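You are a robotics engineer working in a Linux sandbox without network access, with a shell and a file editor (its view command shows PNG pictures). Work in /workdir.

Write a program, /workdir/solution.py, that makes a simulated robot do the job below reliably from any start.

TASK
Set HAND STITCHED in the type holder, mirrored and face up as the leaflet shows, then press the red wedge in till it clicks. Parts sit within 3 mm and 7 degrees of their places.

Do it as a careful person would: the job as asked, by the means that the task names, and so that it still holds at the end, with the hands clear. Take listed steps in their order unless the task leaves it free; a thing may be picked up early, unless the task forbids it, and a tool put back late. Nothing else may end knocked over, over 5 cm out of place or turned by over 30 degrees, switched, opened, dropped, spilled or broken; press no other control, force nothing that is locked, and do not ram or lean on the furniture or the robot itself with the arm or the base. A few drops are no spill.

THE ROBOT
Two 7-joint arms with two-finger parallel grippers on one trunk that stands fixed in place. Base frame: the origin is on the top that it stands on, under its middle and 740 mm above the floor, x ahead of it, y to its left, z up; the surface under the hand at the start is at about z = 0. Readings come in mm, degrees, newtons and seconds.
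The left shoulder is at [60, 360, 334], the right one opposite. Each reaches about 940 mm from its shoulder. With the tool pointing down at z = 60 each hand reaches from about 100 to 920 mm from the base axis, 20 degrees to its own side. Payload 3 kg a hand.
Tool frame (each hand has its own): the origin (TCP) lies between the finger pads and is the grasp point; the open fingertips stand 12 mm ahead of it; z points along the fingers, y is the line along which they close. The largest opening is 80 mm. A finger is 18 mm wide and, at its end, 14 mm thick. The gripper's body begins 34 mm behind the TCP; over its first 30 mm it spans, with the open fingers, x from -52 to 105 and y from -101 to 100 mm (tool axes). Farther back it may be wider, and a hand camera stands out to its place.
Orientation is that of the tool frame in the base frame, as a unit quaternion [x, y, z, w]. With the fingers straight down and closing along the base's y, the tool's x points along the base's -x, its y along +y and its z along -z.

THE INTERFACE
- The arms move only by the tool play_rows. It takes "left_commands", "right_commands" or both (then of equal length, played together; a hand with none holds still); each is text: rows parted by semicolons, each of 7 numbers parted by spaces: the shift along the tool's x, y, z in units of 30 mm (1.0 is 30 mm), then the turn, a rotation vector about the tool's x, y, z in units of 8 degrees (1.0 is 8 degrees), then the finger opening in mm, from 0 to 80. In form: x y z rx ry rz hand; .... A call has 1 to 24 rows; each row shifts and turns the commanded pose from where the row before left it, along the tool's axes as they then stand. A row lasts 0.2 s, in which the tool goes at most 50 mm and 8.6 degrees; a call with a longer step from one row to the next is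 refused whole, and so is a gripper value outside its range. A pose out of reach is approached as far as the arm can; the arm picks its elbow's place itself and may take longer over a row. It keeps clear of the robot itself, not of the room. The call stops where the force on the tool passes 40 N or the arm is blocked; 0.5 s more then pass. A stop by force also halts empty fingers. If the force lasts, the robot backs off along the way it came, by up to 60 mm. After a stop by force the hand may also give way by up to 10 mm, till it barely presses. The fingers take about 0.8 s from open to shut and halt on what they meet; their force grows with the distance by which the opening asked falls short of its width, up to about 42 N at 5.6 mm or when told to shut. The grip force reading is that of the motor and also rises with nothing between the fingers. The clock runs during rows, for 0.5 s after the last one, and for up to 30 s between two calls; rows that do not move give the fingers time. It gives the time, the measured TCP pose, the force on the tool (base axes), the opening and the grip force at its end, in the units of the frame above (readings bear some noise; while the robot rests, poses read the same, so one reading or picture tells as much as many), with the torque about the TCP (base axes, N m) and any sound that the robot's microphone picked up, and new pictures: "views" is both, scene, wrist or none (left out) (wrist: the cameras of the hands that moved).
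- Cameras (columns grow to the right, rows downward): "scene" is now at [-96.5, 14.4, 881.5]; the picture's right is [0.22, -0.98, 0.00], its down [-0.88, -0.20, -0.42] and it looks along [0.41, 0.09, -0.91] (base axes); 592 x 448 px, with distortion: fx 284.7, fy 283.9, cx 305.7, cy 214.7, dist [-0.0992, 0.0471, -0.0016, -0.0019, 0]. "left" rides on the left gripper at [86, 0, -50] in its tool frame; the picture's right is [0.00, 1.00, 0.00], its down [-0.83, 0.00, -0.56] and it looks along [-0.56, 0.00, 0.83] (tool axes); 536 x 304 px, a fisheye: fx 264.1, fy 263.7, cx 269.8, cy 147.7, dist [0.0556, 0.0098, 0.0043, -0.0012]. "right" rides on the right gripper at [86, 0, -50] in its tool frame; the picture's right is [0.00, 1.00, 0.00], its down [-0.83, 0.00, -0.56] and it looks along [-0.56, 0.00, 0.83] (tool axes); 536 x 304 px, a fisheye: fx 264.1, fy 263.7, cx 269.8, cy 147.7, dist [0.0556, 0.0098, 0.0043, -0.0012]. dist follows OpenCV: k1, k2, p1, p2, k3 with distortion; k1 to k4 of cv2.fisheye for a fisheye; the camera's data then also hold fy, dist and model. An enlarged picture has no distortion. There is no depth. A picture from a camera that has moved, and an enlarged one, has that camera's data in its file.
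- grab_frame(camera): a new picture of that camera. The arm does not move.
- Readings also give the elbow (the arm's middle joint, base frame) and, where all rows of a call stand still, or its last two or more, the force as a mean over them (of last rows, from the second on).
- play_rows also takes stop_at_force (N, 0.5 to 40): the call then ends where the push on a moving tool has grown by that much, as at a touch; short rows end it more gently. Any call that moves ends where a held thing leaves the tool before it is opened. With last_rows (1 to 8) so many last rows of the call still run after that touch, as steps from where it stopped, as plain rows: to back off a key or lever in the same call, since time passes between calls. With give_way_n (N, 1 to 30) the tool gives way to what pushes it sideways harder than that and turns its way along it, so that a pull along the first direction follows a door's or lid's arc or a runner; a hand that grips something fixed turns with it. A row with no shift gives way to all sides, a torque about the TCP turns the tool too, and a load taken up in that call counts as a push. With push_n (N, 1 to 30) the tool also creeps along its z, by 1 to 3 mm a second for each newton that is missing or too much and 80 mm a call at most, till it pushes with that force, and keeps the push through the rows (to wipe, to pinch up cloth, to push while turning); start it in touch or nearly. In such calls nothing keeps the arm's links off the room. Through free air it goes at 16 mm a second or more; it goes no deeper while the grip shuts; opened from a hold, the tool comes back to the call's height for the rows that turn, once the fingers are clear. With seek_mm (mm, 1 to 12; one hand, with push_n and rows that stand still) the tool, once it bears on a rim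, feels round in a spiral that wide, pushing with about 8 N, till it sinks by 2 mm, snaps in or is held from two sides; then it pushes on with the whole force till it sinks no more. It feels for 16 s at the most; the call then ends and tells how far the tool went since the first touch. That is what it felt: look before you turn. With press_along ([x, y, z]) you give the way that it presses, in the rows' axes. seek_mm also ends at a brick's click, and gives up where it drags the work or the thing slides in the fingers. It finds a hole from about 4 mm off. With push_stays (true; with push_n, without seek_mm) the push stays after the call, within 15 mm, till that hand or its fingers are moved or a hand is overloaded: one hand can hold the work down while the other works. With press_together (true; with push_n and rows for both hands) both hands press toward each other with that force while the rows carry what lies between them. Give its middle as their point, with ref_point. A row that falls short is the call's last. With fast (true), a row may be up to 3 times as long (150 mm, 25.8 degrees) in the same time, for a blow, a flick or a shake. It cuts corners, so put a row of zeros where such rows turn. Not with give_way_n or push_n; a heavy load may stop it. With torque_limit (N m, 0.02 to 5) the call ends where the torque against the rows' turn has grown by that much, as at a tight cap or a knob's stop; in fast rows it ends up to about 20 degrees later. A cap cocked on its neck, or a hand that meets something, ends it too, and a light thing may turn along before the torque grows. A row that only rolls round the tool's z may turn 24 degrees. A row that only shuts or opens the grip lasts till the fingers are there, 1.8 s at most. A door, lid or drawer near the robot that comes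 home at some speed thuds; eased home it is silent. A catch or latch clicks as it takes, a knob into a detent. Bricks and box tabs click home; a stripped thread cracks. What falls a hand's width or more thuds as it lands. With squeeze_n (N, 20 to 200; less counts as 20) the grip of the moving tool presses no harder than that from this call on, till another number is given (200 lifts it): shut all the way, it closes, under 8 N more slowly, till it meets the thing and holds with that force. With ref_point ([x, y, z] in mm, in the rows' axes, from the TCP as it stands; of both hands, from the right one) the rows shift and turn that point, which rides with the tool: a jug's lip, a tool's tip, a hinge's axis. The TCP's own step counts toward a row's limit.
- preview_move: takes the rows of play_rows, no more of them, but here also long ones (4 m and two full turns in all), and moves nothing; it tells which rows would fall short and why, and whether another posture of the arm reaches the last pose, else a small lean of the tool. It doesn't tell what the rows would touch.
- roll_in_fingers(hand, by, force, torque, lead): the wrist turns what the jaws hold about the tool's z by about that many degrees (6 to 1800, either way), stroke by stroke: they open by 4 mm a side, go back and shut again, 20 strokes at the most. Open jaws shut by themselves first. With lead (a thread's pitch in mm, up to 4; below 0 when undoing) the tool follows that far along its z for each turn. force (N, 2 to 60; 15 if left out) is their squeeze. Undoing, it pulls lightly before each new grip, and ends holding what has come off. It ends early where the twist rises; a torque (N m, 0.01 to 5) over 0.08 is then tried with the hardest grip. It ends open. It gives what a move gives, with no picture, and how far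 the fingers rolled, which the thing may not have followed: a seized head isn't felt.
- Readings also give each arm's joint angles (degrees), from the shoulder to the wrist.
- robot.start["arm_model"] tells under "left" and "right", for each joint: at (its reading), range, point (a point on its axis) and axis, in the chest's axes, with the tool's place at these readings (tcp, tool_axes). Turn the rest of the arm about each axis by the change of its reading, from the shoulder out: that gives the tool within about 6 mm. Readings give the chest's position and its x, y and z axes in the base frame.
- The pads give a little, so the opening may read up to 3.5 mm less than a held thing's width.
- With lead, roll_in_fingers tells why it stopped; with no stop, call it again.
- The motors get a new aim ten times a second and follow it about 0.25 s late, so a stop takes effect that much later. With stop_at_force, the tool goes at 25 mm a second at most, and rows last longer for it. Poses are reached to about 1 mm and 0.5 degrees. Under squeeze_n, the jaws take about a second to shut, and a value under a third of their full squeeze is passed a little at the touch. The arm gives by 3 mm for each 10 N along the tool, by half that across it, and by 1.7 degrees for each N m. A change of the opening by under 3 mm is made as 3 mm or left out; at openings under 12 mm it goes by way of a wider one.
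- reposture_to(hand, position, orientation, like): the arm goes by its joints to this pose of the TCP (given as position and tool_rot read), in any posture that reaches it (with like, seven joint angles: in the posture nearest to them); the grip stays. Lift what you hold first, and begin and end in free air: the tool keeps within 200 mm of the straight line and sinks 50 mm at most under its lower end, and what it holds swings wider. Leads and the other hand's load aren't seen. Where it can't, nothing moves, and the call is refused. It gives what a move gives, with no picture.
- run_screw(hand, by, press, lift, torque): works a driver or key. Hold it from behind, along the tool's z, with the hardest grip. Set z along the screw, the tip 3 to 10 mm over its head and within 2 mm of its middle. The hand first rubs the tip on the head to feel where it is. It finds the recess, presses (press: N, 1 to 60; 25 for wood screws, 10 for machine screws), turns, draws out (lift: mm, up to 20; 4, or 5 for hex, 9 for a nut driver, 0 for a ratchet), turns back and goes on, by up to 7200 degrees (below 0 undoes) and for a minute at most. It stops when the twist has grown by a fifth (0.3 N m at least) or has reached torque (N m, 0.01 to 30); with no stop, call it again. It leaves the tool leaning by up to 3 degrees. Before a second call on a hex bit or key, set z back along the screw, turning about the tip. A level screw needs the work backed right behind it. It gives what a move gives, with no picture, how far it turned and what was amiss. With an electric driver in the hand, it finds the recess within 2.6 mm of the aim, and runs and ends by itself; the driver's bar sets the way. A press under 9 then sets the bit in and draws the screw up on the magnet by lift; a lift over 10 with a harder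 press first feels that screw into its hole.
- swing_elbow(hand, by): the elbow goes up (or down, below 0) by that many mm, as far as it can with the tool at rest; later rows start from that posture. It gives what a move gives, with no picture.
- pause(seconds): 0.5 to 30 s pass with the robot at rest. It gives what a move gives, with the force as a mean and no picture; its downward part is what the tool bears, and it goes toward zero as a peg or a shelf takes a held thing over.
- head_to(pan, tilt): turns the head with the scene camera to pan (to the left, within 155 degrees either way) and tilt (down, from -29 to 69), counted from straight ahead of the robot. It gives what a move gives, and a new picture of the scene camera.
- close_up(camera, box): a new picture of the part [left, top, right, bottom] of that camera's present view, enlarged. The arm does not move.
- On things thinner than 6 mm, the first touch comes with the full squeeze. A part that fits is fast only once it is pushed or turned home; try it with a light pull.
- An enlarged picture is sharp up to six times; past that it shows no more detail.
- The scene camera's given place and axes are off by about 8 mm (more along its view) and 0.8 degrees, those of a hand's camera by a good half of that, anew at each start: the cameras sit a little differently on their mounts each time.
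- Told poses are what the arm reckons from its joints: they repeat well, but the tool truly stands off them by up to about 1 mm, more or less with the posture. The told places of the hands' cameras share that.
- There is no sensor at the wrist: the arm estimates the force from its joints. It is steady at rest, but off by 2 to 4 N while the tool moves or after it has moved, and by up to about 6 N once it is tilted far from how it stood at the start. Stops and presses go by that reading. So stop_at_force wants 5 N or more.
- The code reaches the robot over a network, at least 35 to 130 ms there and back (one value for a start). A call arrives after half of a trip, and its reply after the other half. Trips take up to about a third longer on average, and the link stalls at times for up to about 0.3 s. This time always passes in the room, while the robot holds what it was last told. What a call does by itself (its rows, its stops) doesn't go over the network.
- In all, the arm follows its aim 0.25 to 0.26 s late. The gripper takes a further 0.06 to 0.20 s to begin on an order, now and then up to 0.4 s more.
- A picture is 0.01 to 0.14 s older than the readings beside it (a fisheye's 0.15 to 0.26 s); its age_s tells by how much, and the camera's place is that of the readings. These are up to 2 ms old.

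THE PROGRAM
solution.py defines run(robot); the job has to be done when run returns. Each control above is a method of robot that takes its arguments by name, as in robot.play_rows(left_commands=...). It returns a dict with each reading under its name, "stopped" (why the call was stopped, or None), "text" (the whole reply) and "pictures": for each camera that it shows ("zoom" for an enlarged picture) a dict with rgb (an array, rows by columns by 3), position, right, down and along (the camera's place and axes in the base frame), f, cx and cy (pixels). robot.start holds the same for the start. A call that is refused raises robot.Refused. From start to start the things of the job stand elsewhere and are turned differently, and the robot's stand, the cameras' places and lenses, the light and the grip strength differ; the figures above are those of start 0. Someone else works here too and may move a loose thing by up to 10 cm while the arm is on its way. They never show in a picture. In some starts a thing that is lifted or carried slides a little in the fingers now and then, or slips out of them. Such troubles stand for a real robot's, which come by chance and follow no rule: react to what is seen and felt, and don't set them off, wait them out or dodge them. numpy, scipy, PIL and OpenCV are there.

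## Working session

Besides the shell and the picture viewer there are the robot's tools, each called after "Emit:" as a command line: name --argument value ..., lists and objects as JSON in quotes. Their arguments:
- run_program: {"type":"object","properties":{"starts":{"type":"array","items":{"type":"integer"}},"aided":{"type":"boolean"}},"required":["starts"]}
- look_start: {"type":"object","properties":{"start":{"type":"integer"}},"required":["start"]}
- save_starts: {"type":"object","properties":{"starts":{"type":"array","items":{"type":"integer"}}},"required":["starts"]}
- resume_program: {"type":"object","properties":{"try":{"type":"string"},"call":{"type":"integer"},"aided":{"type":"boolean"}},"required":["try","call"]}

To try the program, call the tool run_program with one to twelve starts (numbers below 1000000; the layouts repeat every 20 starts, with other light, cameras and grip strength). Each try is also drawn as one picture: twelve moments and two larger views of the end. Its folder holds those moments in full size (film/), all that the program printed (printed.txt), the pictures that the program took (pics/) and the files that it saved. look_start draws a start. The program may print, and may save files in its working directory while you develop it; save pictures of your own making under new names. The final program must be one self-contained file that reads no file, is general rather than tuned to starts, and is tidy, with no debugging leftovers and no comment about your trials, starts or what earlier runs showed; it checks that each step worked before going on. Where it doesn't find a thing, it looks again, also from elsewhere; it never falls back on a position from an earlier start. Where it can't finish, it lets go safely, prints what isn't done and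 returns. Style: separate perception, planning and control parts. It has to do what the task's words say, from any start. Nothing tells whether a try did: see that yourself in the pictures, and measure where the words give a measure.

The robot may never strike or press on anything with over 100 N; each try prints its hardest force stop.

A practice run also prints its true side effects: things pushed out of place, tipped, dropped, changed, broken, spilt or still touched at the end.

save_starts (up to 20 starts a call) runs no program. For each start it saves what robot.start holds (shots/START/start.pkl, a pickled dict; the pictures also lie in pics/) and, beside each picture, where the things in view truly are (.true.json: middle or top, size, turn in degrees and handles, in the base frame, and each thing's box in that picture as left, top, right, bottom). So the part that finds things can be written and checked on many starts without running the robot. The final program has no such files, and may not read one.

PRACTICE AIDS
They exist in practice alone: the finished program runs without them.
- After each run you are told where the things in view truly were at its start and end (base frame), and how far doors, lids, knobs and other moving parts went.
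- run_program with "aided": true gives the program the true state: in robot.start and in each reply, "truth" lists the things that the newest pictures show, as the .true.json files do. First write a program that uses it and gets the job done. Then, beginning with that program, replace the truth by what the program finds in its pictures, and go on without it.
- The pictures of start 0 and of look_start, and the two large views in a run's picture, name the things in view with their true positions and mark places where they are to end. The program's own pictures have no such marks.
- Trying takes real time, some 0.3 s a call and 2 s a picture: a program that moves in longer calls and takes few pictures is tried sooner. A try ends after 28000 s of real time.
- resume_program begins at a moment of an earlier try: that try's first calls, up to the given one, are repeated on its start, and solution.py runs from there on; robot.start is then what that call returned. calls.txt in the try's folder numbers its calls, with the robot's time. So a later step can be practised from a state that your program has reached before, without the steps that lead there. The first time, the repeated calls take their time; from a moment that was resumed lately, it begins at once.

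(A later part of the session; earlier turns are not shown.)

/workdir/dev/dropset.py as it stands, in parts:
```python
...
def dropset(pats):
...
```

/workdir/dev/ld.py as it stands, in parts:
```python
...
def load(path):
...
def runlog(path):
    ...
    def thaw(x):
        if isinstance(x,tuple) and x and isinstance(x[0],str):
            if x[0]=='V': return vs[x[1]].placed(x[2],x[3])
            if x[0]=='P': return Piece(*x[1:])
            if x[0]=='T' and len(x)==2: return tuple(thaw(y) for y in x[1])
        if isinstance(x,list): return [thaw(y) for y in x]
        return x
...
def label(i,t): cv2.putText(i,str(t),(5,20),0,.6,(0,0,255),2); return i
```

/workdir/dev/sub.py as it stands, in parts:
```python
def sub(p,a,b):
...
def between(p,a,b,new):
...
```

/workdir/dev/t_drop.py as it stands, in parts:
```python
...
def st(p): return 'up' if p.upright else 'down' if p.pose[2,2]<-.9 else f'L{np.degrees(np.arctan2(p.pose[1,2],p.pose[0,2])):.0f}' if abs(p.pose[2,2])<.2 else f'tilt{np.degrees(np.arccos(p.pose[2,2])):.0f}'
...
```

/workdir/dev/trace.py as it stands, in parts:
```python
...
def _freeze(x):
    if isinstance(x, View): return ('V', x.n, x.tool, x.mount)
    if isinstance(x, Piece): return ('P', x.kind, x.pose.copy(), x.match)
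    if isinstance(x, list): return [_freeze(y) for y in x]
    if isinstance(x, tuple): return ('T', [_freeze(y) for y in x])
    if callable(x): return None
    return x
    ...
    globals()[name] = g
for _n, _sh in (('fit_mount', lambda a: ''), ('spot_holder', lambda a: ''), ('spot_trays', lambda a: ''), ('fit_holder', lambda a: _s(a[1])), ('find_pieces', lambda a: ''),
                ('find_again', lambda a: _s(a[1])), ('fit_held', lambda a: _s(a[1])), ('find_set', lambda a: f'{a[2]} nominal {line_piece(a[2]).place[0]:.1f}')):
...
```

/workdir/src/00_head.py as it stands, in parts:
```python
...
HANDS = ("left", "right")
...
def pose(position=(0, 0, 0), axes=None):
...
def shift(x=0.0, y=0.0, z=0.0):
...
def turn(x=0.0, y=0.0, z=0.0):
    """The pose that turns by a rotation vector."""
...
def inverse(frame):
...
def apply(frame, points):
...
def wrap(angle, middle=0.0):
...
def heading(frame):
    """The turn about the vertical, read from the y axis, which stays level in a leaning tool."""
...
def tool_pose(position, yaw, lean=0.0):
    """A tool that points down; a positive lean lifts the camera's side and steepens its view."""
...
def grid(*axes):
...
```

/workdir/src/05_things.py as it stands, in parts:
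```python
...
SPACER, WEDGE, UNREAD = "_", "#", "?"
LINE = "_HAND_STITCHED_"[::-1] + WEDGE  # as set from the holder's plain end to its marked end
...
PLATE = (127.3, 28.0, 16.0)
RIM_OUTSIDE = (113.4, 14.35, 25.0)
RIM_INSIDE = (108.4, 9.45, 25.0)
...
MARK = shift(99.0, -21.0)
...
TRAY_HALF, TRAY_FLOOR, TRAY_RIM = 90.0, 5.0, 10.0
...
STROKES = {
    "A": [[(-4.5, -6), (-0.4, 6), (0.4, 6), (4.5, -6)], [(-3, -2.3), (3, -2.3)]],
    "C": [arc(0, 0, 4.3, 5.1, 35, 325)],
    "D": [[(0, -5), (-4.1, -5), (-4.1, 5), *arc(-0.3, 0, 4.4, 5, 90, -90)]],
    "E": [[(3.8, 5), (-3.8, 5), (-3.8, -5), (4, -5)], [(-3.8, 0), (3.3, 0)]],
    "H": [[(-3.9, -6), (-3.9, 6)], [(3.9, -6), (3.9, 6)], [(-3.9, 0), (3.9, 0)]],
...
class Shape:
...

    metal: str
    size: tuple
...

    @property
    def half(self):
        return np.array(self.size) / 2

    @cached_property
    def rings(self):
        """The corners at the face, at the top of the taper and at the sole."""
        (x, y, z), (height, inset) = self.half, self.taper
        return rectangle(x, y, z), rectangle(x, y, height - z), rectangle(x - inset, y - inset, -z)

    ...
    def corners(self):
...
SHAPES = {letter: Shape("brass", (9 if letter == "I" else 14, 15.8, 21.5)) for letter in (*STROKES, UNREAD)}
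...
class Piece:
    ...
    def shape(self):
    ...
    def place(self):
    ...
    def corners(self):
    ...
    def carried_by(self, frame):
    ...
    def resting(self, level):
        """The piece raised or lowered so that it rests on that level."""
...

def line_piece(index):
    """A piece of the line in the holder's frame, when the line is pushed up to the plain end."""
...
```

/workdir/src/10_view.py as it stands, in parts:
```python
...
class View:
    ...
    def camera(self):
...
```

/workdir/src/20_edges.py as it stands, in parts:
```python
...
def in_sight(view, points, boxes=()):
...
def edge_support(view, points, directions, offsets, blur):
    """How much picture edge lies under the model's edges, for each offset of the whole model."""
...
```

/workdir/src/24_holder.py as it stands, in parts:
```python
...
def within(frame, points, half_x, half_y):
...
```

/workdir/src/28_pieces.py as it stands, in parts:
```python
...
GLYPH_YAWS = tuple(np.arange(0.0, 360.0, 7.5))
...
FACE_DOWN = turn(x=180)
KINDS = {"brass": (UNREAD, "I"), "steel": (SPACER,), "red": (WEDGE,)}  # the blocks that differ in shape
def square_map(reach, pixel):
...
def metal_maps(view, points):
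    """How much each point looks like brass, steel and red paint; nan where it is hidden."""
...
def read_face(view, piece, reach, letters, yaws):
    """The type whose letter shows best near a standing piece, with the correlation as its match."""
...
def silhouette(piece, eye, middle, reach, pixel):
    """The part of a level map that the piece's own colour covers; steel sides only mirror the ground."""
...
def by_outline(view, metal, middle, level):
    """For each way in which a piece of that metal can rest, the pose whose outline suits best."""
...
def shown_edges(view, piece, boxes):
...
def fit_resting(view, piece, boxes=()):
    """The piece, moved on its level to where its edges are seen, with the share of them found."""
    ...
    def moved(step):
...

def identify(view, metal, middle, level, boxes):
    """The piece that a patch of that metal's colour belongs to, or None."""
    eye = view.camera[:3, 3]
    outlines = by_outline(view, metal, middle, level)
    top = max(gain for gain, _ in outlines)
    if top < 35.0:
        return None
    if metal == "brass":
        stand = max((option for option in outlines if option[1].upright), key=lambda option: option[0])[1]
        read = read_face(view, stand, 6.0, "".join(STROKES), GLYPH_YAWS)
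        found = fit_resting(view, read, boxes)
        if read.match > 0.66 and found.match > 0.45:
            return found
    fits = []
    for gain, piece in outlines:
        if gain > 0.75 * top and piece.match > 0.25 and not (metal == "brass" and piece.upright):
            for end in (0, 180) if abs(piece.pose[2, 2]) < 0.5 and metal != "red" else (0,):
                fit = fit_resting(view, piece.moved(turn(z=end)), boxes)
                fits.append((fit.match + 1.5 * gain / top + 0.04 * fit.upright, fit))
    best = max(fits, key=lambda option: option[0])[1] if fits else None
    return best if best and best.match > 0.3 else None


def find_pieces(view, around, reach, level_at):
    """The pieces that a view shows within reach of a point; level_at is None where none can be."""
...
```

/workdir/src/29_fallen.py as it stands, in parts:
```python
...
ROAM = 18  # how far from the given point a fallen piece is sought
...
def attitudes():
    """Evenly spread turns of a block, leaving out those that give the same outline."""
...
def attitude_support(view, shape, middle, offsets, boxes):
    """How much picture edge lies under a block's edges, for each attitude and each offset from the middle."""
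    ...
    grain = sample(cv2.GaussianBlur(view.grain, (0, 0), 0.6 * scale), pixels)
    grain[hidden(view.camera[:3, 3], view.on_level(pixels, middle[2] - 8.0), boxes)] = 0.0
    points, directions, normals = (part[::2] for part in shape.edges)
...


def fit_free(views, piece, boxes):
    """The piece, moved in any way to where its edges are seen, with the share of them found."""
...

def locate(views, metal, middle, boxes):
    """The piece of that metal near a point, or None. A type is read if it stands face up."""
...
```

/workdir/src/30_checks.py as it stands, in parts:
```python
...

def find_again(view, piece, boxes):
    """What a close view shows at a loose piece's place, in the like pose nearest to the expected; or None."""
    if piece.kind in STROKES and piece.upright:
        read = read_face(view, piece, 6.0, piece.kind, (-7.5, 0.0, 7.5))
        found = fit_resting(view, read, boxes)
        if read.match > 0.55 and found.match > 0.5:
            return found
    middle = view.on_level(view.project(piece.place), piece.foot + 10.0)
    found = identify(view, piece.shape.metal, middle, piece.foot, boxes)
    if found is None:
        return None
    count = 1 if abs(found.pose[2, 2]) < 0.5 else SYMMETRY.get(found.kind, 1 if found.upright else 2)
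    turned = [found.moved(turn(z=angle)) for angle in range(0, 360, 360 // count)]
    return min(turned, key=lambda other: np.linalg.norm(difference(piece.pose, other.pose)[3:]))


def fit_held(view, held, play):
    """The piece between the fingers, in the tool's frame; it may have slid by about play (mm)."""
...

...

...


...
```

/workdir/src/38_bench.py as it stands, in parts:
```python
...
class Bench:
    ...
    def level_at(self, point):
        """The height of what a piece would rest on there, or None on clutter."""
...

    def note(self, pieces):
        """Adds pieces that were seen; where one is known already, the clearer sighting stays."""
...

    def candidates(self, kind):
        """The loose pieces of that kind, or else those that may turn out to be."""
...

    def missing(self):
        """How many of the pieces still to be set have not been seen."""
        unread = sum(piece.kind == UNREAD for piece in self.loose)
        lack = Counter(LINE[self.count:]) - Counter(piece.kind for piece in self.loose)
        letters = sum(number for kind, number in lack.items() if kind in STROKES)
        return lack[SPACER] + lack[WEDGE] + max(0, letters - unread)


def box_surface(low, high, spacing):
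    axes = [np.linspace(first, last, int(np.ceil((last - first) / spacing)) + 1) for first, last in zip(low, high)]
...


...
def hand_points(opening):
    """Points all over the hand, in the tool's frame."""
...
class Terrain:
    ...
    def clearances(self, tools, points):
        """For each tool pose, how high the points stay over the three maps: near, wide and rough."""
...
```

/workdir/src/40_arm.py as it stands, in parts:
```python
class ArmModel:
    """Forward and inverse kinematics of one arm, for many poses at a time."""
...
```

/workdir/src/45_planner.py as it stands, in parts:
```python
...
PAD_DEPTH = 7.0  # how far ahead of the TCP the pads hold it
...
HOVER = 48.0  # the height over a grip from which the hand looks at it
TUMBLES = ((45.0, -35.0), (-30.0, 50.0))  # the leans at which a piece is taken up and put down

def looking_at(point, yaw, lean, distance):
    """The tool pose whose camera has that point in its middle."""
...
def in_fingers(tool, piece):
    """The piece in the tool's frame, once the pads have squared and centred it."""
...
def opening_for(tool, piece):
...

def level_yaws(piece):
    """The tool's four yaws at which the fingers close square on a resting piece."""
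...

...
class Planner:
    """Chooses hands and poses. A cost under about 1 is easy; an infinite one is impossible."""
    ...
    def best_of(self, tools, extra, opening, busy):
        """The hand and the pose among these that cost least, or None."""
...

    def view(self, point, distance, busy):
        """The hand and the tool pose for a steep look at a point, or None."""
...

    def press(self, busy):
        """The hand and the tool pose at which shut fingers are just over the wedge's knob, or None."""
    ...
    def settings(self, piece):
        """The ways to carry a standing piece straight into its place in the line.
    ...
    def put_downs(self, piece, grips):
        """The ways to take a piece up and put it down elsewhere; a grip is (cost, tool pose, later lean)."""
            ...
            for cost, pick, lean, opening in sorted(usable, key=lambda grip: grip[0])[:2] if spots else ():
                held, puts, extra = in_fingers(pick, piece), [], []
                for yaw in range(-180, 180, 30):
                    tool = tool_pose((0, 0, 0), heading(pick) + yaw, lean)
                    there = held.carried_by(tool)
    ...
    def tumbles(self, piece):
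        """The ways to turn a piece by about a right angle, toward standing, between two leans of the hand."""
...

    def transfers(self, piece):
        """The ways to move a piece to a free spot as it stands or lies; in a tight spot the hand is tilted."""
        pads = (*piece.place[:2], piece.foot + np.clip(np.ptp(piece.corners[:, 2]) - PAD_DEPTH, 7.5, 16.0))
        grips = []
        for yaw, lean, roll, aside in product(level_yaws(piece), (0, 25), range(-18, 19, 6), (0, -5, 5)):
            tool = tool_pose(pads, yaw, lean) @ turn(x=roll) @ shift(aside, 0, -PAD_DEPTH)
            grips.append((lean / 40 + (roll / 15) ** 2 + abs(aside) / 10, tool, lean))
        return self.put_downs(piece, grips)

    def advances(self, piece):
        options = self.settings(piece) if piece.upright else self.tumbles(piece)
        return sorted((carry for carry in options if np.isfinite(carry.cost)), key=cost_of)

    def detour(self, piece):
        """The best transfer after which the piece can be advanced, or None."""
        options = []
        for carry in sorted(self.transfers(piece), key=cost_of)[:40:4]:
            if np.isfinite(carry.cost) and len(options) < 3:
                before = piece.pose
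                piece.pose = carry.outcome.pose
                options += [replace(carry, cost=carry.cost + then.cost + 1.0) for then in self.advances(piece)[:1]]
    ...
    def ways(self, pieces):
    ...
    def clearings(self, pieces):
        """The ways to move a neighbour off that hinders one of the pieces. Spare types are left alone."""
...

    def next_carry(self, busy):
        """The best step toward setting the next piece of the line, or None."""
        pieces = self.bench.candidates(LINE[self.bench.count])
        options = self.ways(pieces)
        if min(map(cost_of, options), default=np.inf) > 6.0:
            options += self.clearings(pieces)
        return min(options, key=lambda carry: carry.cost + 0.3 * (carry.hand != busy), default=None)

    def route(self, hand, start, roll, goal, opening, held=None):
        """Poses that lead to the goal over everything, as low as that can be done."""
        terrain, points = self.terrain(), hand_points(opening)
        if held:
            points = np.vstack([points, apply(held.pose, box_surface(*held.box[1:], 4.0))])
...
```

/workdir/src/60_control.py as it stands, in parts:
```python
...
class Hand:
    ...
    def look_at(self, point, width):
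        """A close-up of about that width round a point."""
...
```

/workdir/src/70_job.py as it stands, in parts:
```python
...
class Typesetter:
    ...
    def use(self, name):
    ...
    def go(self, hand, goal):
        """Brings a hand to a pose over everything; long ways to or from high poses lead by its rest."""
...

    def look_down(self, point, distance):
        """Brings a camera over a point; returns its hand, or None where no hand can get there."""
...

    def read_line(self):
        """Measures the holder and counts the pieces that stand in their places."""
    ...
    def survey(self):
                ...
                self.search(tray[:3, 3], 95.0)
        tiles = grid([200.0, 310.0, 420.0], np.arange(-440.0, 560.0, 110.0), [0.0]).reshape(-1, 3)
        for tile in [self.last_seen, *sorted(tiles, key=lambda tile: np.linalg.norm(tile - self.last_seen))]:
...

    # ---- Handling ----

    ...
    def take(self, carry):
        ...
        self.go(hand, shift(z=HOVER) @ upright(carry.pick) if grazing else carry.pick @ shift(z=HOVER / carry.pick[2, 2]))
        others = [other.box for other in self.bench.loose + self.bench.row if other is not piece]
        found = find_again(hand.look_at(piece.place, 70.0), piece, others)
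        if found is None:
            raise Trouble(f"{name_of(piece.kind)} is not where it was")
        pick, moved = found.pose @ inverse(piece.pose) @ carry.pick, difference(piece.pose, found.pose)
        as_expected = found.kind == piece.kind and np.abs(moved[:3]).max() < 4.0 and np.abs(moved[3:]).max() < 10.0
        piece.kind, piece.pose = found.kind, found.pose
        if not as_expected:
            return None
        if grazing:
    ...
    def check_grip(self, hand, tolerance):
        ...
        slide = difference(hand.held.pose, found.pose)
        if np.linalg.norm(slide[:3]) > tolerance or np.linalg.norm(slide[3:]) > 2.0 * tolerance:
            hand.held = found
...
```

```bash
cd /workdir && python - <<'E'
exec(open('/workdir/dev/sub.py').read())
# ---- things
sub('05_things.py','''    @property
    def upright(self):
        return self.pose[2, 2] > 0.9
''','''    @property
    def upright(self):
        return self.pose[2, 2] > 0.98

    @property
    def flat(self):
        """Whether one of its faces is level."""
        return np.abs(self.pose[2, :3]).max() > 0.98
''')
sub('05_things.py','''def line_piece(index):''','''def holder_boxes(holder):
    """The plate and the four walls of the slot, each as (pose, low corner, high corner)."""
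    (x, y, z), (inner_x, inner_y, _) = RIM_OUTSIDE, RIM_INSIDE
    walls = [((-x, inner_y, 0), (x, y, z)), ((inner_x, -y, 0), (x, y, z))]
    plate = (holder, (-PLATE[0], -PLATE[1], 0), (*PLATE[:2], PLATE[2] - 1.0))
    return [plate] + [(side, *wall) for side in (holder, holder @ turn(z=180)) for wall in walls]


def line_piece(index):''')

# ---- fallen
between('29_fallen.py','def locate',None,'''def locate(views, metal, middle, bench):
    """The piece of that metal near a point, other than the known ones, or None."""
    steps = np.arange(-ROAM, ROAM + 0.1, 1.5)
    offsets = grid(steps, steps, steps).reshape(-1, 3)
    offsets = offsets[(np.linalg.norm(offsets, axis=1) <= ROAM) & bench.is_free(middle + offsets)]
    boxes, fits = bench.boxes(), []
    for kind in KINDS[metal] if len(offsets) else ():
        support = sum(attitude_support(view, SHAPES[kind], middle, offsets, boxes) for view in views)
        best, scores = support.argmax(1), support.max(1)
        for _ in range(4):
            axes, offset = attitudes()[scores.argmax()], offsets[best[scores.argmax()]]
            found = fit_free(views, Piece(kind, pose(middle + offset, axes)), boxes)
            fits += [found, fit_free(views, Piece(kind, found.pose @ FACE_DOWN), boxes)]
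            scores[np.abs((attitudes() * axes).sum(1)).min(1) > 0.95] = -np.inf
    fits = [fit for fit in fits if fit.match > 0.6 and bench.is_free(fit.place)]
    found = max(fits, key=lambda fit: fit.match - 0.12 * (fit.kind == "I"), default=None)
    if found and metal == "brass" and abs(found.pose[2, 2]) > 0.9:
        stand = found if found.pose[2, 2] > 0 else Piece(found.kind, found.pose @ FACE_DOWN)
        reads = [read_face(view, stand, 1.5, "".join(STROKES), (0.0, 180.0)) for view in views]
        read = max(reads, key=lambda read: read.match)
        return read if read.match > 0.66 else found
    return found
''')
sub('29_fallen.py','middle[2] - 8.0','middle[2] + 5.0')

# ---- find_pieces
between('28_pieces.py','def identify','def find_pieces','''def identify(view, metal, middle, level, boxes):
    """The piece resting on that level that best suits a patch of that metal's colour, or None."""
    outlines = by_outline(view, metal, middle, level)
    top = max(gain for gain, _ in outlines)
    if top < 35.0:
        return None
    if metal == "brass":
        stand = max((option for option in outlines if option[1].upright), key=lambda option: option[0])[1]
        read = read_face(view, stand, 6.0, "".join(STROKES), GLYPH_YAWS)
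        found = fit_resting(view, read, boxes)
        if read.match > 0.66 and found.match > 0.45:
            return found
    fits = []
    for gain, piece in outlines:
        if gain > 0.75 * top and piece.match > 0.25 and not (metal == "brass" and piece.upright):
            fit = fit_resting(view, piece, boxes)
            fits.append((fit.match + 1.5 * gain / top + 0.04 * fit.upright, fit))
    return max(fits, key=lambda option: option[0])[1] if fits else None


''')
between('28_pieces.py','def find_pieces',None,'''def find_pieces(view, around, reach, bench):
    """The pieces, not yet known to the bench, that a view shows within reach of a point."""
    middle, eye = np.array([*around[:2], 14.0]), view.camera[:3, 3]
    points = middle + square_map(reach + 30.0, 1.0)
    on_plate = eye + (points - eye) * (PLATE[2] - eye[2]) / (middle[2] - eye[2])
    alike = {"brass": False, "red": within(bench.holder @ MARK, on_plate, 10.0, 7.0),
             "steel": within(bench.holder, on_plate, PLATE[0] + 5.0, PLATE[1] + 5.0)}
    pieces, covered = [], np.zeros(points.shape[:2], np.float32)

    def cover(piece):
        mask = silhouette(piece, eye, middle, reach + 30.0, 1.0)
        np.maximum(covered, cv2.dilate(mask, np.ones((5, 5))), out=covered)

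    for piece in bench.row + bench.loose:
        cover(piece)
    for metal, colour in sorted(metal_maps(view, points).items()):
        colour = np.nan_to_num(colour) * (1 - covered) * (1 - alike[metal])
        labels, _ = ndimage.label(ndimage.binary_opening(colour > 0.5, iterations=2))
        colour[ndimage.binary_dilation((np.bincount(labels.ravel()) > 2600)[labels] & (labels > 0), iterations=6)] = 0
        tried = np.linalg.norm(points - middle, axis=2) > reach * 1.42
        for _ in range(40):
            strength = cv2.GaussianBlur(colour * (1 - covered), (0, 0), 4.0) * ~tried
            if strength.max() < 0.3:
                break
            spot = points.reshape(-1, 3)[strength.argmax()]
            tried |= np.linalg.norm(points - spot, axis=2) < 10.0
            level, boxes = bench.level_at(spot), bench.boxes() + [other.box for other in pieces]
            piece = None if level is None else identify(view, metal, spot, level, boxes)
            if piece is None or not in_sight(view, piece.corners).all():
                continue
            if not bench.is_free(piece.place):
                piece = Piece(KINDS[metal][0], shift(*spot), 0.0).resting(level)
            if all(np.linalg.norm(piece.place - other.place) > 8.0 for other in pieces):
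                pieces.append(piece)
                cover(piece)
    return pieces


''')

# ---- checks
between('30_checks.py','def find_again','def fit_held','''def find_again(view, piece, boxes):
    """A loose piece as a close view shows it, within a few mm of where it is expected; or None."""
    if piece.kind in STROKES and piece.upright:
        read = read_face(view, piece, 6.0, piece.kind, (-7.5, 0.0, 7.5))
        found = fit_resting(view, read, boxes)
        return found if read.match > 0.55 and found.match > 0.5 else None
    fits, offsets = [], square_map(4.5, 0.5).reshape(-1, 3)
    for guess in [piece] + [Piece(SPACER, piece.pose @ FACE_DOWN)] * (piece.kind == SPACER and piece.upright):
        points, directions = shown_edges(view, guess, boxes)
        if len(points):
            support = edge_support(view, apply(guess.pose, points), directions @ guess.pose[:3, :3].T, offsets, 0.4)
            fits.append(fit_resting(view, guess.moved(shift(*offsets[support.argmax()])), boxes))
    return max((fit for fit in fits if fit.match > 0.5), key=lambda fit: fit.match + 0.05 * fit.upright, default=None)


''')

# ---- bench
between('38_bench.py','    def note(self','    def candidates','''    def boxes(self, without=None):
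        """Everything that may hide a piece from view."""
        return holder_boxes(self.holder) + [piece.box for piece in self.row + self.loose if piece is not without]

    def is_free(self, points):
        """Whether a further piece could have its middle at these points."""
        free = points[..., 2] > np.where(within(self.holder, points, *PLATE[:2]), PLATE[2], 0.0) + 2.0
        for piece in self.row + self.loose:
            free &= (np.abs(apply(inverse(piece.pose), points)) > piece.shape.half + 2.5).any(-1)
        return free

    def is_plain(self, piece):
        """Whether one view is enough for a piece: it is clearly seen to stand, and not on any step."""
        if piece.match < 0.65 or not piece.upright or within(self.holder, piece.place, PLATE[0] + 6, PLATE[1] + 6):
            return False
        inside = [within(tray, piece.place, TRAY_HALF - 12, TRAY_HALF - 12) for tray in self.trays]
        near = [within(tray, piece.place, TRAY_HALF + 8, TRAY_HALF + 8) for tray in self.trays]
        return inside == near

''')
between('38_bench.py','    def missing','def box_surface','''    def missing(self):
        """The metals of those pieces, still to be set, that have not been seen."""
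        lack = Counter(LINE[self.count:]) - Counter(piece.kind for piece in self.loose)
        metals = Counter(SHAPES[kind].metal for kind in lack.elements())
        return set(metals - Counter(piece.shape.metal for piece in self.loose if piece.kind == UNREAD))


''')

# ---- planner
between('45_planner.py','    def view(self','    def press','''    def view(self, point, distance, busy, leans, tried):
        """The hand and the tool pose for a look at a point, from another side than the yaws tried; or None."""
        angles = list(product(range(0, 360, 15), leans))
        tools = [looking_at(point, yaw, lean, distance) for yaw, lean in angles]
        extra = [0.02 * (leans[0] - lean) + sum(max(0.0, 5.0 - abs(wrap(yaw - other)) / 16) for other in tried)
                 for yaw, lean in angles]
        return self.best_of(tools, extra, 80, busy)

''')
sub('45_planner.py','''                held, puts, extra = in_fingers(pick, piece), [], []
''','''                held, puts, extra = in_fingers(pick, piece), [], []
                lean = np.clip(lean - pitch_of(held.carried_by(tool_pose((0, 0, 0), 0.0, lean))), *LEANS)
''')
sub('45_planner.py','''TUMBLES = ((45.0, -35.0), (-30.0, 50.0))''','''LEANS = (-35.0, 50.0)  # how far the hand can lean with its fingers at the table
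TUMBLES = ((45.0, LEANS[0]), (-30.0, LEANS[1]))''')
sub('45_planner.py','''def level_yaws(piece):''','''def pitch_of(piece):
    """By how much a piece is turned about y from resting flat."""
    x, _, z = piece.pose[:3, np.abs(piece.pose[2, :3]).argmax()]
    return float(np.degrees(np.arctan(x / z)))


def closings(piece):
    """The tool's yaws and rolls at which the fingers close square on two faces of a piece."""
    axes = np.vstack([piece.pose[:3, :3].T, -piece.pose[:3, :3].T])
    return [np.degrees([np.arctan2(-x, y), -np.arcsin(z)]) for x, y, z in axes if abs(z) < 0.75]


def level_yaws(piece):''')
between('45_planner.py','    def transfers','    def detour','''    def transfers(self, piece):
        """The ways to move a piece to a free spot; in a tight spot the hand is tilted, or takes it higher up."""
        top, terrain, grips = piece.corners[:, 2].max(), self.terrain(piece), []
        pads = (*piece.place[:2], piece.foot + np.clip(top - piece.foot - PAD_DEPTH, 7.5, 15.0))
        for yaw, square in closings(piece):
            tilts = [tilt for tilt in product((0, 25), range(-30, 31, 6), (0, -5, 5)) if abs(tilt[1] - square) < 22.0]
            tools = [tool_pose(pads, yaw, lean) @ turn(x=roll) @ shift(aside, 0, -PAD_DEPTH) for lean, roll, aside in tilts]
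            opening = opening_for(tool_pose(pads, yaw) @ turn(x=square), piece)
            rises = np.maximum(1.1 - terrain.clearances(tools, hand_points(opening))[0], 0.0) if tools else []
            for tool, rise, (lean, roll, aside) in zip(tools, rises, tilts):
                if pads[2] + rise < top + 1.5:
                    cost = lean / 40 + ((roll - square) / 15) ** 2 + abs(aside) / 10 + rise / 4 + abs(piece.pose[:3, 2] @ tool[:3, 1])
                    grips.append((cost, shift(z=rise) @ tool, lean))
        return self.put_downs(piece, grips)

    def advances(self, piece):
        options = self.settings(piece) if piece.upright else self.tumbles(piece) if piece.flat else []
        return sorted((carry for carry in options if np.isfinite(carry.cost)), key=cost_of)

''')
between('45_planner.py','    def next_carry','    def route','''    def next_carry(self, busy):
        """The best step toward setting the next piece of the line, or None. What fell on the holder goes first."""
        strays = [piece for piece in self.bench.loose if within(self.bench.holder, piece.place, *PLATE[:2])]
        options = [carry for piece in strays for carry in self.transfers(piece) if np.isfinite(carry.cost)]
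        if not options:
            pieces = self.bench.candidates(LINE[self.bench.count])
            options = self.ways(pieces)
            if min(map(cost_of, options), default=np.inf) > 6.0:
                options += self.clearings(pieces)
        return min(options, key=lambda carry: carry.cost + 0.3 * (carry.hand != busy), default=None)

''')

# ---- job
between('70_job.py','    def look_down','    def read_line','''    def look_down(self, point, distance, leans=(30.0, 15.0), tried=()):
        """Brings a camera over a point; returns its hand, or None where no hand can get there."""
        choice = self.planner.view(point, distance, self.busy, leans, tried)
        if choice is None:
            return None
        hand = self.use(choice[0])
        hand.opening = 80
        self.go(hand, choice[1])
        return hand

    def inspect(self, point, metal):
        """Looks at a point from three sides, and notes the piece that is there."""
        views = []
        for _ in range(3):
            hand = self.look_down(point, 170.0, (0.0,), [heading(view.tool) for view in views])
            if hand is None:
                return
            views.append(hand.look_at(point, 80.0))
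        self.bench.loose += filter(None, [locate(views, metal, point, self.bench)])

    def search(self, point, reach):
        """Notes the loose pieces within reach of a point."""
        bench, point = self.bench, np.array([*point[:2], 20.0])
        hand = self.look_down(point, 260.0)
        pieces = find_pieces(hand.look_at(point, 2 * reach + 30.0), point, reach, bench) if hand else []
        bench.loose += filter(bench.is_plain, pieces)
        for piece in sorted(pieces, key=lambda piece: -piece.match):
            if bench.is_free(piece.place) and (piece.match > 0.55 or piece.shape.metal in bench.missing()):
                self.inspect(piece.place, piece.shape.metal)

''')
between('70_job.py','        tiles = grid','    # ---- Handling','''        tiles = grid(np.arange(130.0, 461.0, 110.0), np.arange(-440.0, 560.0, 110.0), [0.0]).reshape(-1, 3)
        for tile in [self.last_seen, *self.nearest_first(tiles)]:
            if self.bench.missing() and self.bench.level_at(tile) is not None:
                self.search(tile, 75.0)
        slot = grid(np.arange(-110.0, 111.0, 22.0), [0.0], [30.0]).reshape(-1, 3)
        for point in self.nearest_first(apply(self.bench.holder, slot)):
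            for metal in self.bench.missing():
                self.inspect(point, metal)

    def nearest_first(self, points):
        return sorted(points, key=lambda point: np.linalg.norm(point - self.last_seen))

''')
sub('70_job.py','''        others = [other.box for other in self.bench.loose + self.bench.row if other is not piece]
        found = find_again(hand.look_at(piece.place, 70.0), piece, others)
''','''        found = find_again(hand.look_at(piece.place, 70.0), piece, self.bench.boxes(piece))
''')
sub('70_job.py','''        as_expected = found.kind == piece.kind and np.abs(moved[:3]).max() < 4.0 and np.abs(moved[3:]).max() < 10.0
        piece.kind, piece.pose = found.kind, found.pose
        if not as_expected:
''','''        piece.pose = found.pose
        if np.abs(moved[:3]).max() > 4.0 or np.abs(moved[3:]).max() > 10.0:
''')
sub('70_job.py','> 2.0 * tolerance','> 3.0 * tolerance')
E
sed -i "s/('find_pieces', lambda a: ''),/('find_pieces', lambda a: ''), ('locate', lambda a: f'{a[1]} {a[2]}'),/; s/    if callable(x): return None/    if isinstance(x, Bench): return ('B', x.holder.copy(), x.trays, x.clutter.astype(np.float16), [_freeze(p) for p in x.loose], x.count)\n    if callable(x): return None/" dev/trace.py
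sed -i "s/            if x\[0\]=='P': return Piece(\*x\[1:\])/&\n            if x[0]=='B': return Bench(x[1],x[2],x[3].astype(np.float32),thaw(x[4]),x[5])/" dev/ld.py
cat > dev/t_loc.py <<'E'
exec(open('/workdir/dev/t_drop.py').read().split("if __name__=='__main__':\n  for k")[0])
class FakeRobot: pass
start=pickle.load(open(glob.glob('/workdir/shots/*/start.pkl')[0],'rb'))
pl=Planner({h:ArmModel(start,h) for h in HANDS})
for k,(run,b,kind,t,vs) in enumerate(dropset(sys.argv[1:])):
    c=np.array(t['centre']); t0=time.time()
    if k==16: continue
    ps=find_pieces(vs[0],c,75,b); near=[p for p in ps if np.linalg.norm(p.place-c)<16]
    extra=[f'{p.kind}{p.match:.2f}' for p in ps if min(np.linalg.norm(p.place-x['centre']) for x in vs[0].truth)>14]
    s=' '.join(f"{p.kind}{st(p)} d{np.linalg.norm(p.place-c):.0f} m{p.match:.2f} plain={b.is_plain(p)}" for p in near)
    p=locate(vs[1:],SHAPES[kind].metal,near[0].place,b) if near else None
    if p:
        s+=f" -> {p.kind}{st(p)} d{np.linalg.norm(p.place-c):.0f} m{p.match:.2f} again "+' '.join(f'{q.match:.2f}' if q else '-' for q in [find_again(v,p,b.boxes()) for v in vs[1:]])
        b.loose=[p]; pl.bench=b; b.candidates=lambda kind:[p]; cr=pl.next_carry(None)
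        s+=f" plan {cr.cost:.1f} {cr.hand} z{cr.pick[2,3]:.1f} {'set' if cr.sets else st(cr.outcome)}" if cr else ' NO PLAN'
    print(k,kind,t['tilt'],s,extra,f'{time.time()-t0:.0f}s')
E
./build.sh; python dev/t_loc.py 020
```

```text
2054 solution.pyTraceback (most recent call last):
  File "/workdir/dev/t_loc.py", line 13, in <module>
    s+=f" -> {p.kind}{st(p)} d{np.linalg.norm(p.place-c):.0f} m{p.match:.2f} again "+' '.join(f'{q.match:.2f}' if q else '-' for q in [find_again(v,p,b.boxes()) for v in vs[1:]])
                                                                                                                                       ~~~~~~~~~~^^^^^^^^^^^^^^^
  File "/workdir/src/30_checks.py", line 13, in find_again
    for guess in [piece] + [Piece(SPACER, piece.pose @ FACE_DOWN)] * (piece.kind == SPACER and piece.upright):
                           ~~~~~~~~~~~~~~~~~~~~~~~~~~~~~~~~~~~~~~~~^~~~~~~~~~~~~~~~~~~~~~~~~~~~~~~~~~~~~~~~~~
TypeError: can't multiply sequence by non-int of type 'numpy.bool'
```

```bash
cd /workdir && cat build.sh && wc -l src/*.py && cat src/00_head.py src/05_things.py src/10_view.py
```

```text
#!/bin/sh
cd /workdir; if [ "$1" = final ]; then cat src/*.py > solution.py; else cat src/*.py dev/trace.py $@ > solution.py; fi; python -m py_compile solution.py && wc -l solution.py
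   94 src/00_head.py
  181 src/05_things.py
   80 src/10_view.py
  108 src/20_edges.py
   29 src/22_fingers.py
  157 src/24_holder.py
  206 src/28_pieces.py
   74 src/29_fallen.py
   77 src/30_checks.py
  124 src/38_bench.py
   98 src/40_arm.py
  277 src/45_planner.py
  121 src/60_control.py
  355 src/70_job.py
 1981 total
"""Sets HAND STITCHED in the type holder, mirrored and face up, and locks it with the wedge.

The file has five parts: geometry and object models, perception, planning, control and the job.
Lengths are in mm, angles in degrees and forces in newtons. A pose is a 4 x 4 matrix.
"""
import copy
from collections import Counter
from contextlib import suppress
from dataclasses import dataclass, field, replace
from functools import cached_property, lru_cache
from itertools import product

import cv2
import numpy as np
from scipy import ndimage
from scipy.optimize import least_squares
from scipy.spatial.transform import Rotation

# ======================================================================================
# Geometry
# ======================================================================================

HANDS = ("left", "right")
UP = np.array([0.0, 0.0, 1.0])


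def pose(position=(0, 0, 0), axes=None):
    result = np.eye(4)
    result[:3, 3] = position
    if axes is not None:
        result[:3, :3] = axes
    return result


def shift(x=0.0, y=0.0, z=0.0):
    return pose((x, y, z))


def turn(x=0.0, y=0.0, z=0.0):
    """The pose that turns by a rotation vector."""
    return pose(axes=Rotation.from_rotvec([x, y, z], degrees=True).as_matrix())


def inverse(frame):
    return pose(-frame[:3, :3].T @ frame[:3, 3], frame[:3, :3].T)


def apply(frame, points):
    return np.asarray(points, float) @ frame[:3, :3].T + frame[:3, 3]


def nudged(frame, step):
    """The frame moved along and about its own axes by six numbers."""
    return frame @ shift(*step[:3]) @ turn(*step[3:])


def difference(first, second):
    """The six numbers that nudge the first frame into the second."""
    between = inverse(first) @ second
    spin = Rotation.from_matrix(between[:3, :3]).as_rotvec(degrees=True)
    return np.concatenate([between[:3, 3], spin])


def at_height(frame, z):
    return shift(z=z - frame[2, 3]) @ frame


def wrap(angle, middle=0.0):
    return (angle - middle + 180.0) % 360.0 - 180.0 + middle


def heading(frame):
    """The turn about the vertical, read from the y axis, which stays level in a leaning tool."""
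    return float(np.degrees(np.arctan2(-frame[0, 1], frame[1, 1])))


def upright(tool):
    """The tool at the same place and heading, without its lean."""
    return tool_pose(tool[:3, 3], heading(tool))


def tool_pose(position, yaw, lean=0.0):
    """A tool that points down; a positive lean lifts the camera's side and steepens its view."""
    return shift(*position) @ turn(z=yaw) @ turn(y=180.0 + lean)


def grid(*axes):
    return np.stack(np.meshgrid(*axes, indexing="ij"), -1).astype(float)


def unit(vectors):
    return vectors / np.maximum(np.linalg.norm(vectors, axis=-1, keepdims=True), 1e-9)


# ======================================================================================
# Models of the things
# ======================================================================================

SPACER, WEDGE, UNREAD = "_", "#", "?"
LINE = "_HAND_STITCHED_"[::-1] + WEDGE  # as set from the holder's plain end to its marked end

# The holder's parts as half length, half width and top; its x axis points to the marked end.
PLATE = (127.3, 28.0, 16.0)
RIM_OUTSIDE = (113.4, 14.35, 25.0)
RIM_INSIDE = (108.4, 9.45, 25.0)
SLOT = (107.0, 8.2, 16.0)
MARK = shift(99.0, -21.0)
WEDGE_PLACE = 99.3
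TRAY_HALF, TRAY_FLOOR, TRAY_RIM = 90.0, 5.0, 10.0
BASKET_RIM, LEAFLET_SLOPE = 70.0, 1.75
RELIEF = 1.5  # how far a letter stands out of its type


def along_segments(segments, spacing, inset=0.0):
    """Points at about that spacing on each segment, with the segment's direction."""
    points, directions = [], []
    for first, last in np.asarray(segments, float):
        length = np.linalg.norm(last - first)
        count = max(1, round((length - 2 * inset) / spacing))
        steps = inset + (np.arange(count) + 0.5) * (length - 2 * inset) / count
        points.append(first + np.outer(steps / length, last - first))
        directions.append(np.tile((last - first) / length, (count, 1)))
    return np.vstack(points), np.vstack(directions)


def loop(corners):
    return list(zip(corners, np.roll(corners, -1, axis=0)))


def rectangle(half_x, half_y, z):
    return np.array([[-half_x, -half_y, z], [half_x, -half_y, z], [half_x, half_y, z], [-half_x, half_y, z]])


def arc(x, y, half_x, half_y, first, last):
    angles = np.radians(np.linspace(first, last, 13))
    return list(zip(x + half_x * np.cos(angles), y + half_y * np.sin(angles)))


# The middle lines of the letters' strokes, as they print.
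STROKES = {
    "A": [[(-4.5, -6), (-0.4, 6), (0.4, 6), (4.5, -6)], [(-3, -2.3), (3, -2.3)]],
    "C": [arc(0, 0, 4.3, 5.1, 35, 325)],
    "D": [[(0, -5), (-4.1, -5), (-4.1, 5), *arc(-0.3, 0, 4.4, 5, 90, -90)]],
    "E": [[(3.8, 5), (-3.8, 5), (-3.8, -5), (4, -5)], [(-3.8, 0), (3.3, 0)]],
    "H": [[(-3.9, -6), (-3.9, 6)], [(3.9, -6), (3.9, 6)], [(-3.9, 0), (3.9, 0)]],
    "I": [[(0, -6), (0, 6)]],
    "L": [[(-3.4, 6), (-3.4, -5), (3.8, -5)]],
    "N": [[(-4, -6), (-4, 6), (-3.4, 6), (3.4, -6), (4, -6), (4, 6)]],
    "P": [[(-3.7, -6), (-3.7, 5), *arc(0.6, 2.1, 3.1, 2.9, 90, -90), (-3.7, -0.8)]],
    "S": [[*arc(0, 2.6, 3.6, 2.5, 15, 260), *arc(0.1, -2.5, 3.9, 2.6, 80, -168)]],
    "T": [[(-4.4, 5), (4.4, 5)], [(0, 5), (0, -6)]],
}


@dataclass(frozen=True)
class Shape:
    """A block with a tapered foot. Its origin is its middle; z points to its face."""

    metal: str
    size: tuple
    taper: tuple = (1.7, 0.8)  # height and inset
    knob: tuple = (0.0, 0.0)  # height and radius

    @property
    def half(self):
        return np.array(self.size) / 2

    @cached_property
    def rings(self):
        """The corners at the face, at the top of the taper and at the sole."""
        (x, y, z), (height, inset) = self.half, self.taper
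        return rectangle(x, y, z), rectangle(x, y, height - z), rectangle(x - inset, y - inset, -z)

    @cached_property
    def parts(self):
        """The corners of each convex part."""
        height, radius = self.knob
        knob = [[(x, y, self.half[2] + rise) for x, y in arc(0, 0, reach, reach, 0, 360)]
                for rise, reach in ((0, radius), (height - 1.5, radius), (height, radius - 1.5))]
        return [np.vstack(self.rings)] + [np.vstack(knob)] * (height > 0)

    @cached_property
    def corners(self):
        letter = [rectangle(3.0, 5.0, self.half[2] + RELIEF)] * (self.metal == "brass")
        return np.vstack(self.parts + letter)

    @cached_property
    def edges(self):
        """Points on the block's edges, their directions, and the normals of the two faces beside each."""
        face, waist, sole = self.rings
        sides = np.array([[0, -1, 0], [1, 0, 0], [0, 1, 0], [-1, 0, 0]])
        slopes = unit(sides - UP * self.taper[1] / self.taper[0])
        ends = [*loop(face), *loop(waist), *loop(sole), *zip(face, waist), *zip(waist, sole)]
        faces = [*zip(sides, [UP] * 4), *zip(sides, slopes), *zip(slopes, [-UP] * 4),
                 *zip(sides, np.roll(sides, 1, 0)), *zip(slopes, np.roll(slopes, 1, 0))]
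        parts = [along_segments([pair], 1.2, 0.5) for pair in ends]
        normals = np.repeat(faces, [len(points) for points, _ in parts], axis=0)
        return *(np.vstack(part) for part in zip(*parts)), normals


SHAPES = {letter: Shape("brass", (9 if letter == "I" else 14, 15.8, 21.5)) for letter in (*STROKES, UNREAD)}
SHAPES[SPACER] = Shape("steel", (11, 15.8, 19.8))
SHAPES[WEDGE] = Shape("red", (16, 16, 22), (4.0, 2.2), (6.0, 6.8))
SYMMETRY = {"H": 2, "I": 2, "N": 2, SPACER: 2, WEDGE: 4}  # equal turns about the piece's z


@dataclass(eq=False)
class Piece:
    kind: str
    pose: np.ndarray
    match: float = 1.0

    @property
    def shape(self):
        return SHAPES[self.kind]

    @property
    def place(self):
        return self.pose[:3, 3]

    @property
    def upright(self):
        return self.pose[2, 2] > 0.98

    @property
    def flat(self):
        """Whether one of its faces is level."""
        return np.abs(self.pose[2, :3]).max() > 0.98

    @property
    def corners(self):
        return apply(self.pose, self.shape.corners)

    @property
    def foot(self):
        return self.corners[:, 2].min()

    @property
    def box(self):
        return self.pose, self.shape.corners.min(0), self.shape.corners.max(0)

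    def moved(self, step):
        """The piece shifted, and turned about its middle, in the outer frame's axes."""
        return Piece(self.kind, shift(*self.place) @ step @ shift(*-self.place) @ self.pose, self.match)

    def seen_from(self, frame):
        return Piece(self.kind, inverse(frame) @ self.pose, self.match)

    def carried_by(self, frame):
        return Piece(self.kind, frame @ self.pose, self.match)

    def resting(self, level):
        """The piece raised or lowered so that it rests on that level."""
        return self.moved(shift(z=level - self.foot))

    def twins(self):
        """The poses in which the piece looks the same."""
        return [self.pose @ turn(z=angle) for angle in range(0, 360, 360 // SYMMETRY.get(self.kind, 1))]


def holder_boxes(holder):
    """The plate and the four walls of the slot, each as (pose, low corner, high corner)."""
    (x, y, z), (inner_x, inner_y, _) = RIM_OUTSIDE, RIM_INSIDE
    walls = [((-x, inner_y, 0), (x, y, z)), ((inner_x, -y, 0), (x, y, z))]
    plate = (holder, (-PLATE[0], -PLATE[1], 0), (*PLATE[:2], PLATE[2] - 1.0))
    return [plate] + [(side, *wall) for side in (holder, holder @ turn(z=180)) for wall in walls]


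def line_piece(index):
    """A piece of the line in the holder's frame, when the line is pushed up to the plain end."""
    widths = [SHAPES[kind].size[0] for kind in LINE]
    x = WEDGE_PLACE if LINE[index] == WEDGE else sum(widths[:index]) + widths[index] / 2 - SLOT[0]
    return Piece(LINE[index], shift(x)).resting(SLOT[2])


# ======================================================================================
# Perception: cameras
# ======================================================================================

CAMERA_AXES = unit(np.array([[0.0, 1.0, 0.0], [-0.827, 0.0, -0.562], [-0.562, 0.0, 0.827]])).T
NOMINAL_MOUNT = pose((86.0, 0.0, -50.0), CAMERA_AXES)


class View:
    """One picture of a hand's camera, with the tool's pose and opening when it was taken."""

    def __init__(self, picture, tool, opening, mount=NOMINAL_MOUNT):
        self.rgb = np.asarray(picture["rgb"])
        self.focal = np.array([picture["f"], picture.get("fy", picture["f"])], float)
        self.centre = np.array([picture["cx"], picture["cy"]], float)
        self.bend = np.asarray(picture["dist"]) if picture.get("model") == "fisheye" else None
        self.tool, self.opening, self.mount = tool, opening, mount
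        self.size = np.array(self.rgb.shape[1::-1])

    def placed(self, tool, mount):
        """The same picture, as taken from another pose."""
        twin = copy.copy(self)
        twin.tool, twin.mount = tool, mount
        return twin

    @cached_property
    def tones(self):
        """The picture with its exposure levelled and its shadows lifted."""
        rgb = self.rgb.astype(np.float32)
        return np.sqrt((rgb + 4.0) / np.float32(np.percentile(rgb[::4, ::4], 80) + 4.0))

    @cached_property
    def hues(self):
        """Per pixel: the logs of red over green, of blue over green, and of the brightness."""
        logs = np.log(cv2.GaussianBlur(self.rgb.astype(np.float32), (0, 0), 0.8) + 6.0)
        return np.dstack([logs[..., 0] - logs[..., 1], logs[..., 2] - logs[..., 1], logs[..., 1]])

    @cached_property
    def grain(self):
        """The direction of the edge at each pixel, as a doubled angle that is short on weak edges."""
        smooth = cv2.GaussianBlur(self.tones, (0, 0), 1.2)
        across, down = (cv2.Sobel(smooth, cv2.CV_32F, *order, scale=0.125) for order in ((1, 0), (0, 1)))
        xx, xy, yy = (across**2).sum(2), (across * down).sum(2), (down**2).sum(2)
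        return np.dstack([yy - xx, -2 * xy]) / (xx + yy + np.float32(0.02**2))[..., None]

    @property
    def camera(self):
        return self.tool @ self.mount

    def project(self, points, camera=None):
        local = apply(inverse(self.camera if camera is None else camera), points)
        flat = local[..., :2] / np.maximum(local[..., 2:], 1e-3)
        if self.bend is not None:
            radius = np.linalg.norm(flat, axis=-1, keepdims=True) + 1e-12
            angle = np.arctan(radius)
            flat = flat * angle * np.polyval([*self.bend[::-1], 1.0], angle**2) / radius
        return flat * self.focal + self.centre

    def shows(self, points):
        pixels = self.project(points)
        return ((pixels > 4) & (pixels < self.size - 5)).all(-1)

    def scale(self, points):
        """Pixels per mm at these points."""
        return self.focal[0] / np.maximum(apply(inverse(self.camera), points)[..., 2], 1.0)

    def on_level(self, pixels, z):
        """Where the rays through these pixels meet the level plane at height z."""
        flat = (np.asarray(pixels, float) - self.centre) / self.focal
        if self.bend is not None:
            radius = np.linalg.norm(flat, axis=-1, keepdims=True) + 1e-12
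            angle = radius
            for _ in range(8):
                angle = radius / np.polyval([*self.bend[::-1], 1.0], angle**2)
            flat = flat * np.tan(angle) / radius
        rays = np.concatenate([flat, np.ones_like(flat[..., :1])], -1) @ self.camera[:3, :3].T
        eye = self.camera[:3, 3]
        return eye + rays * (z - eye[2]) / np.minimum(rays[..., 2:], -1e-3)
```

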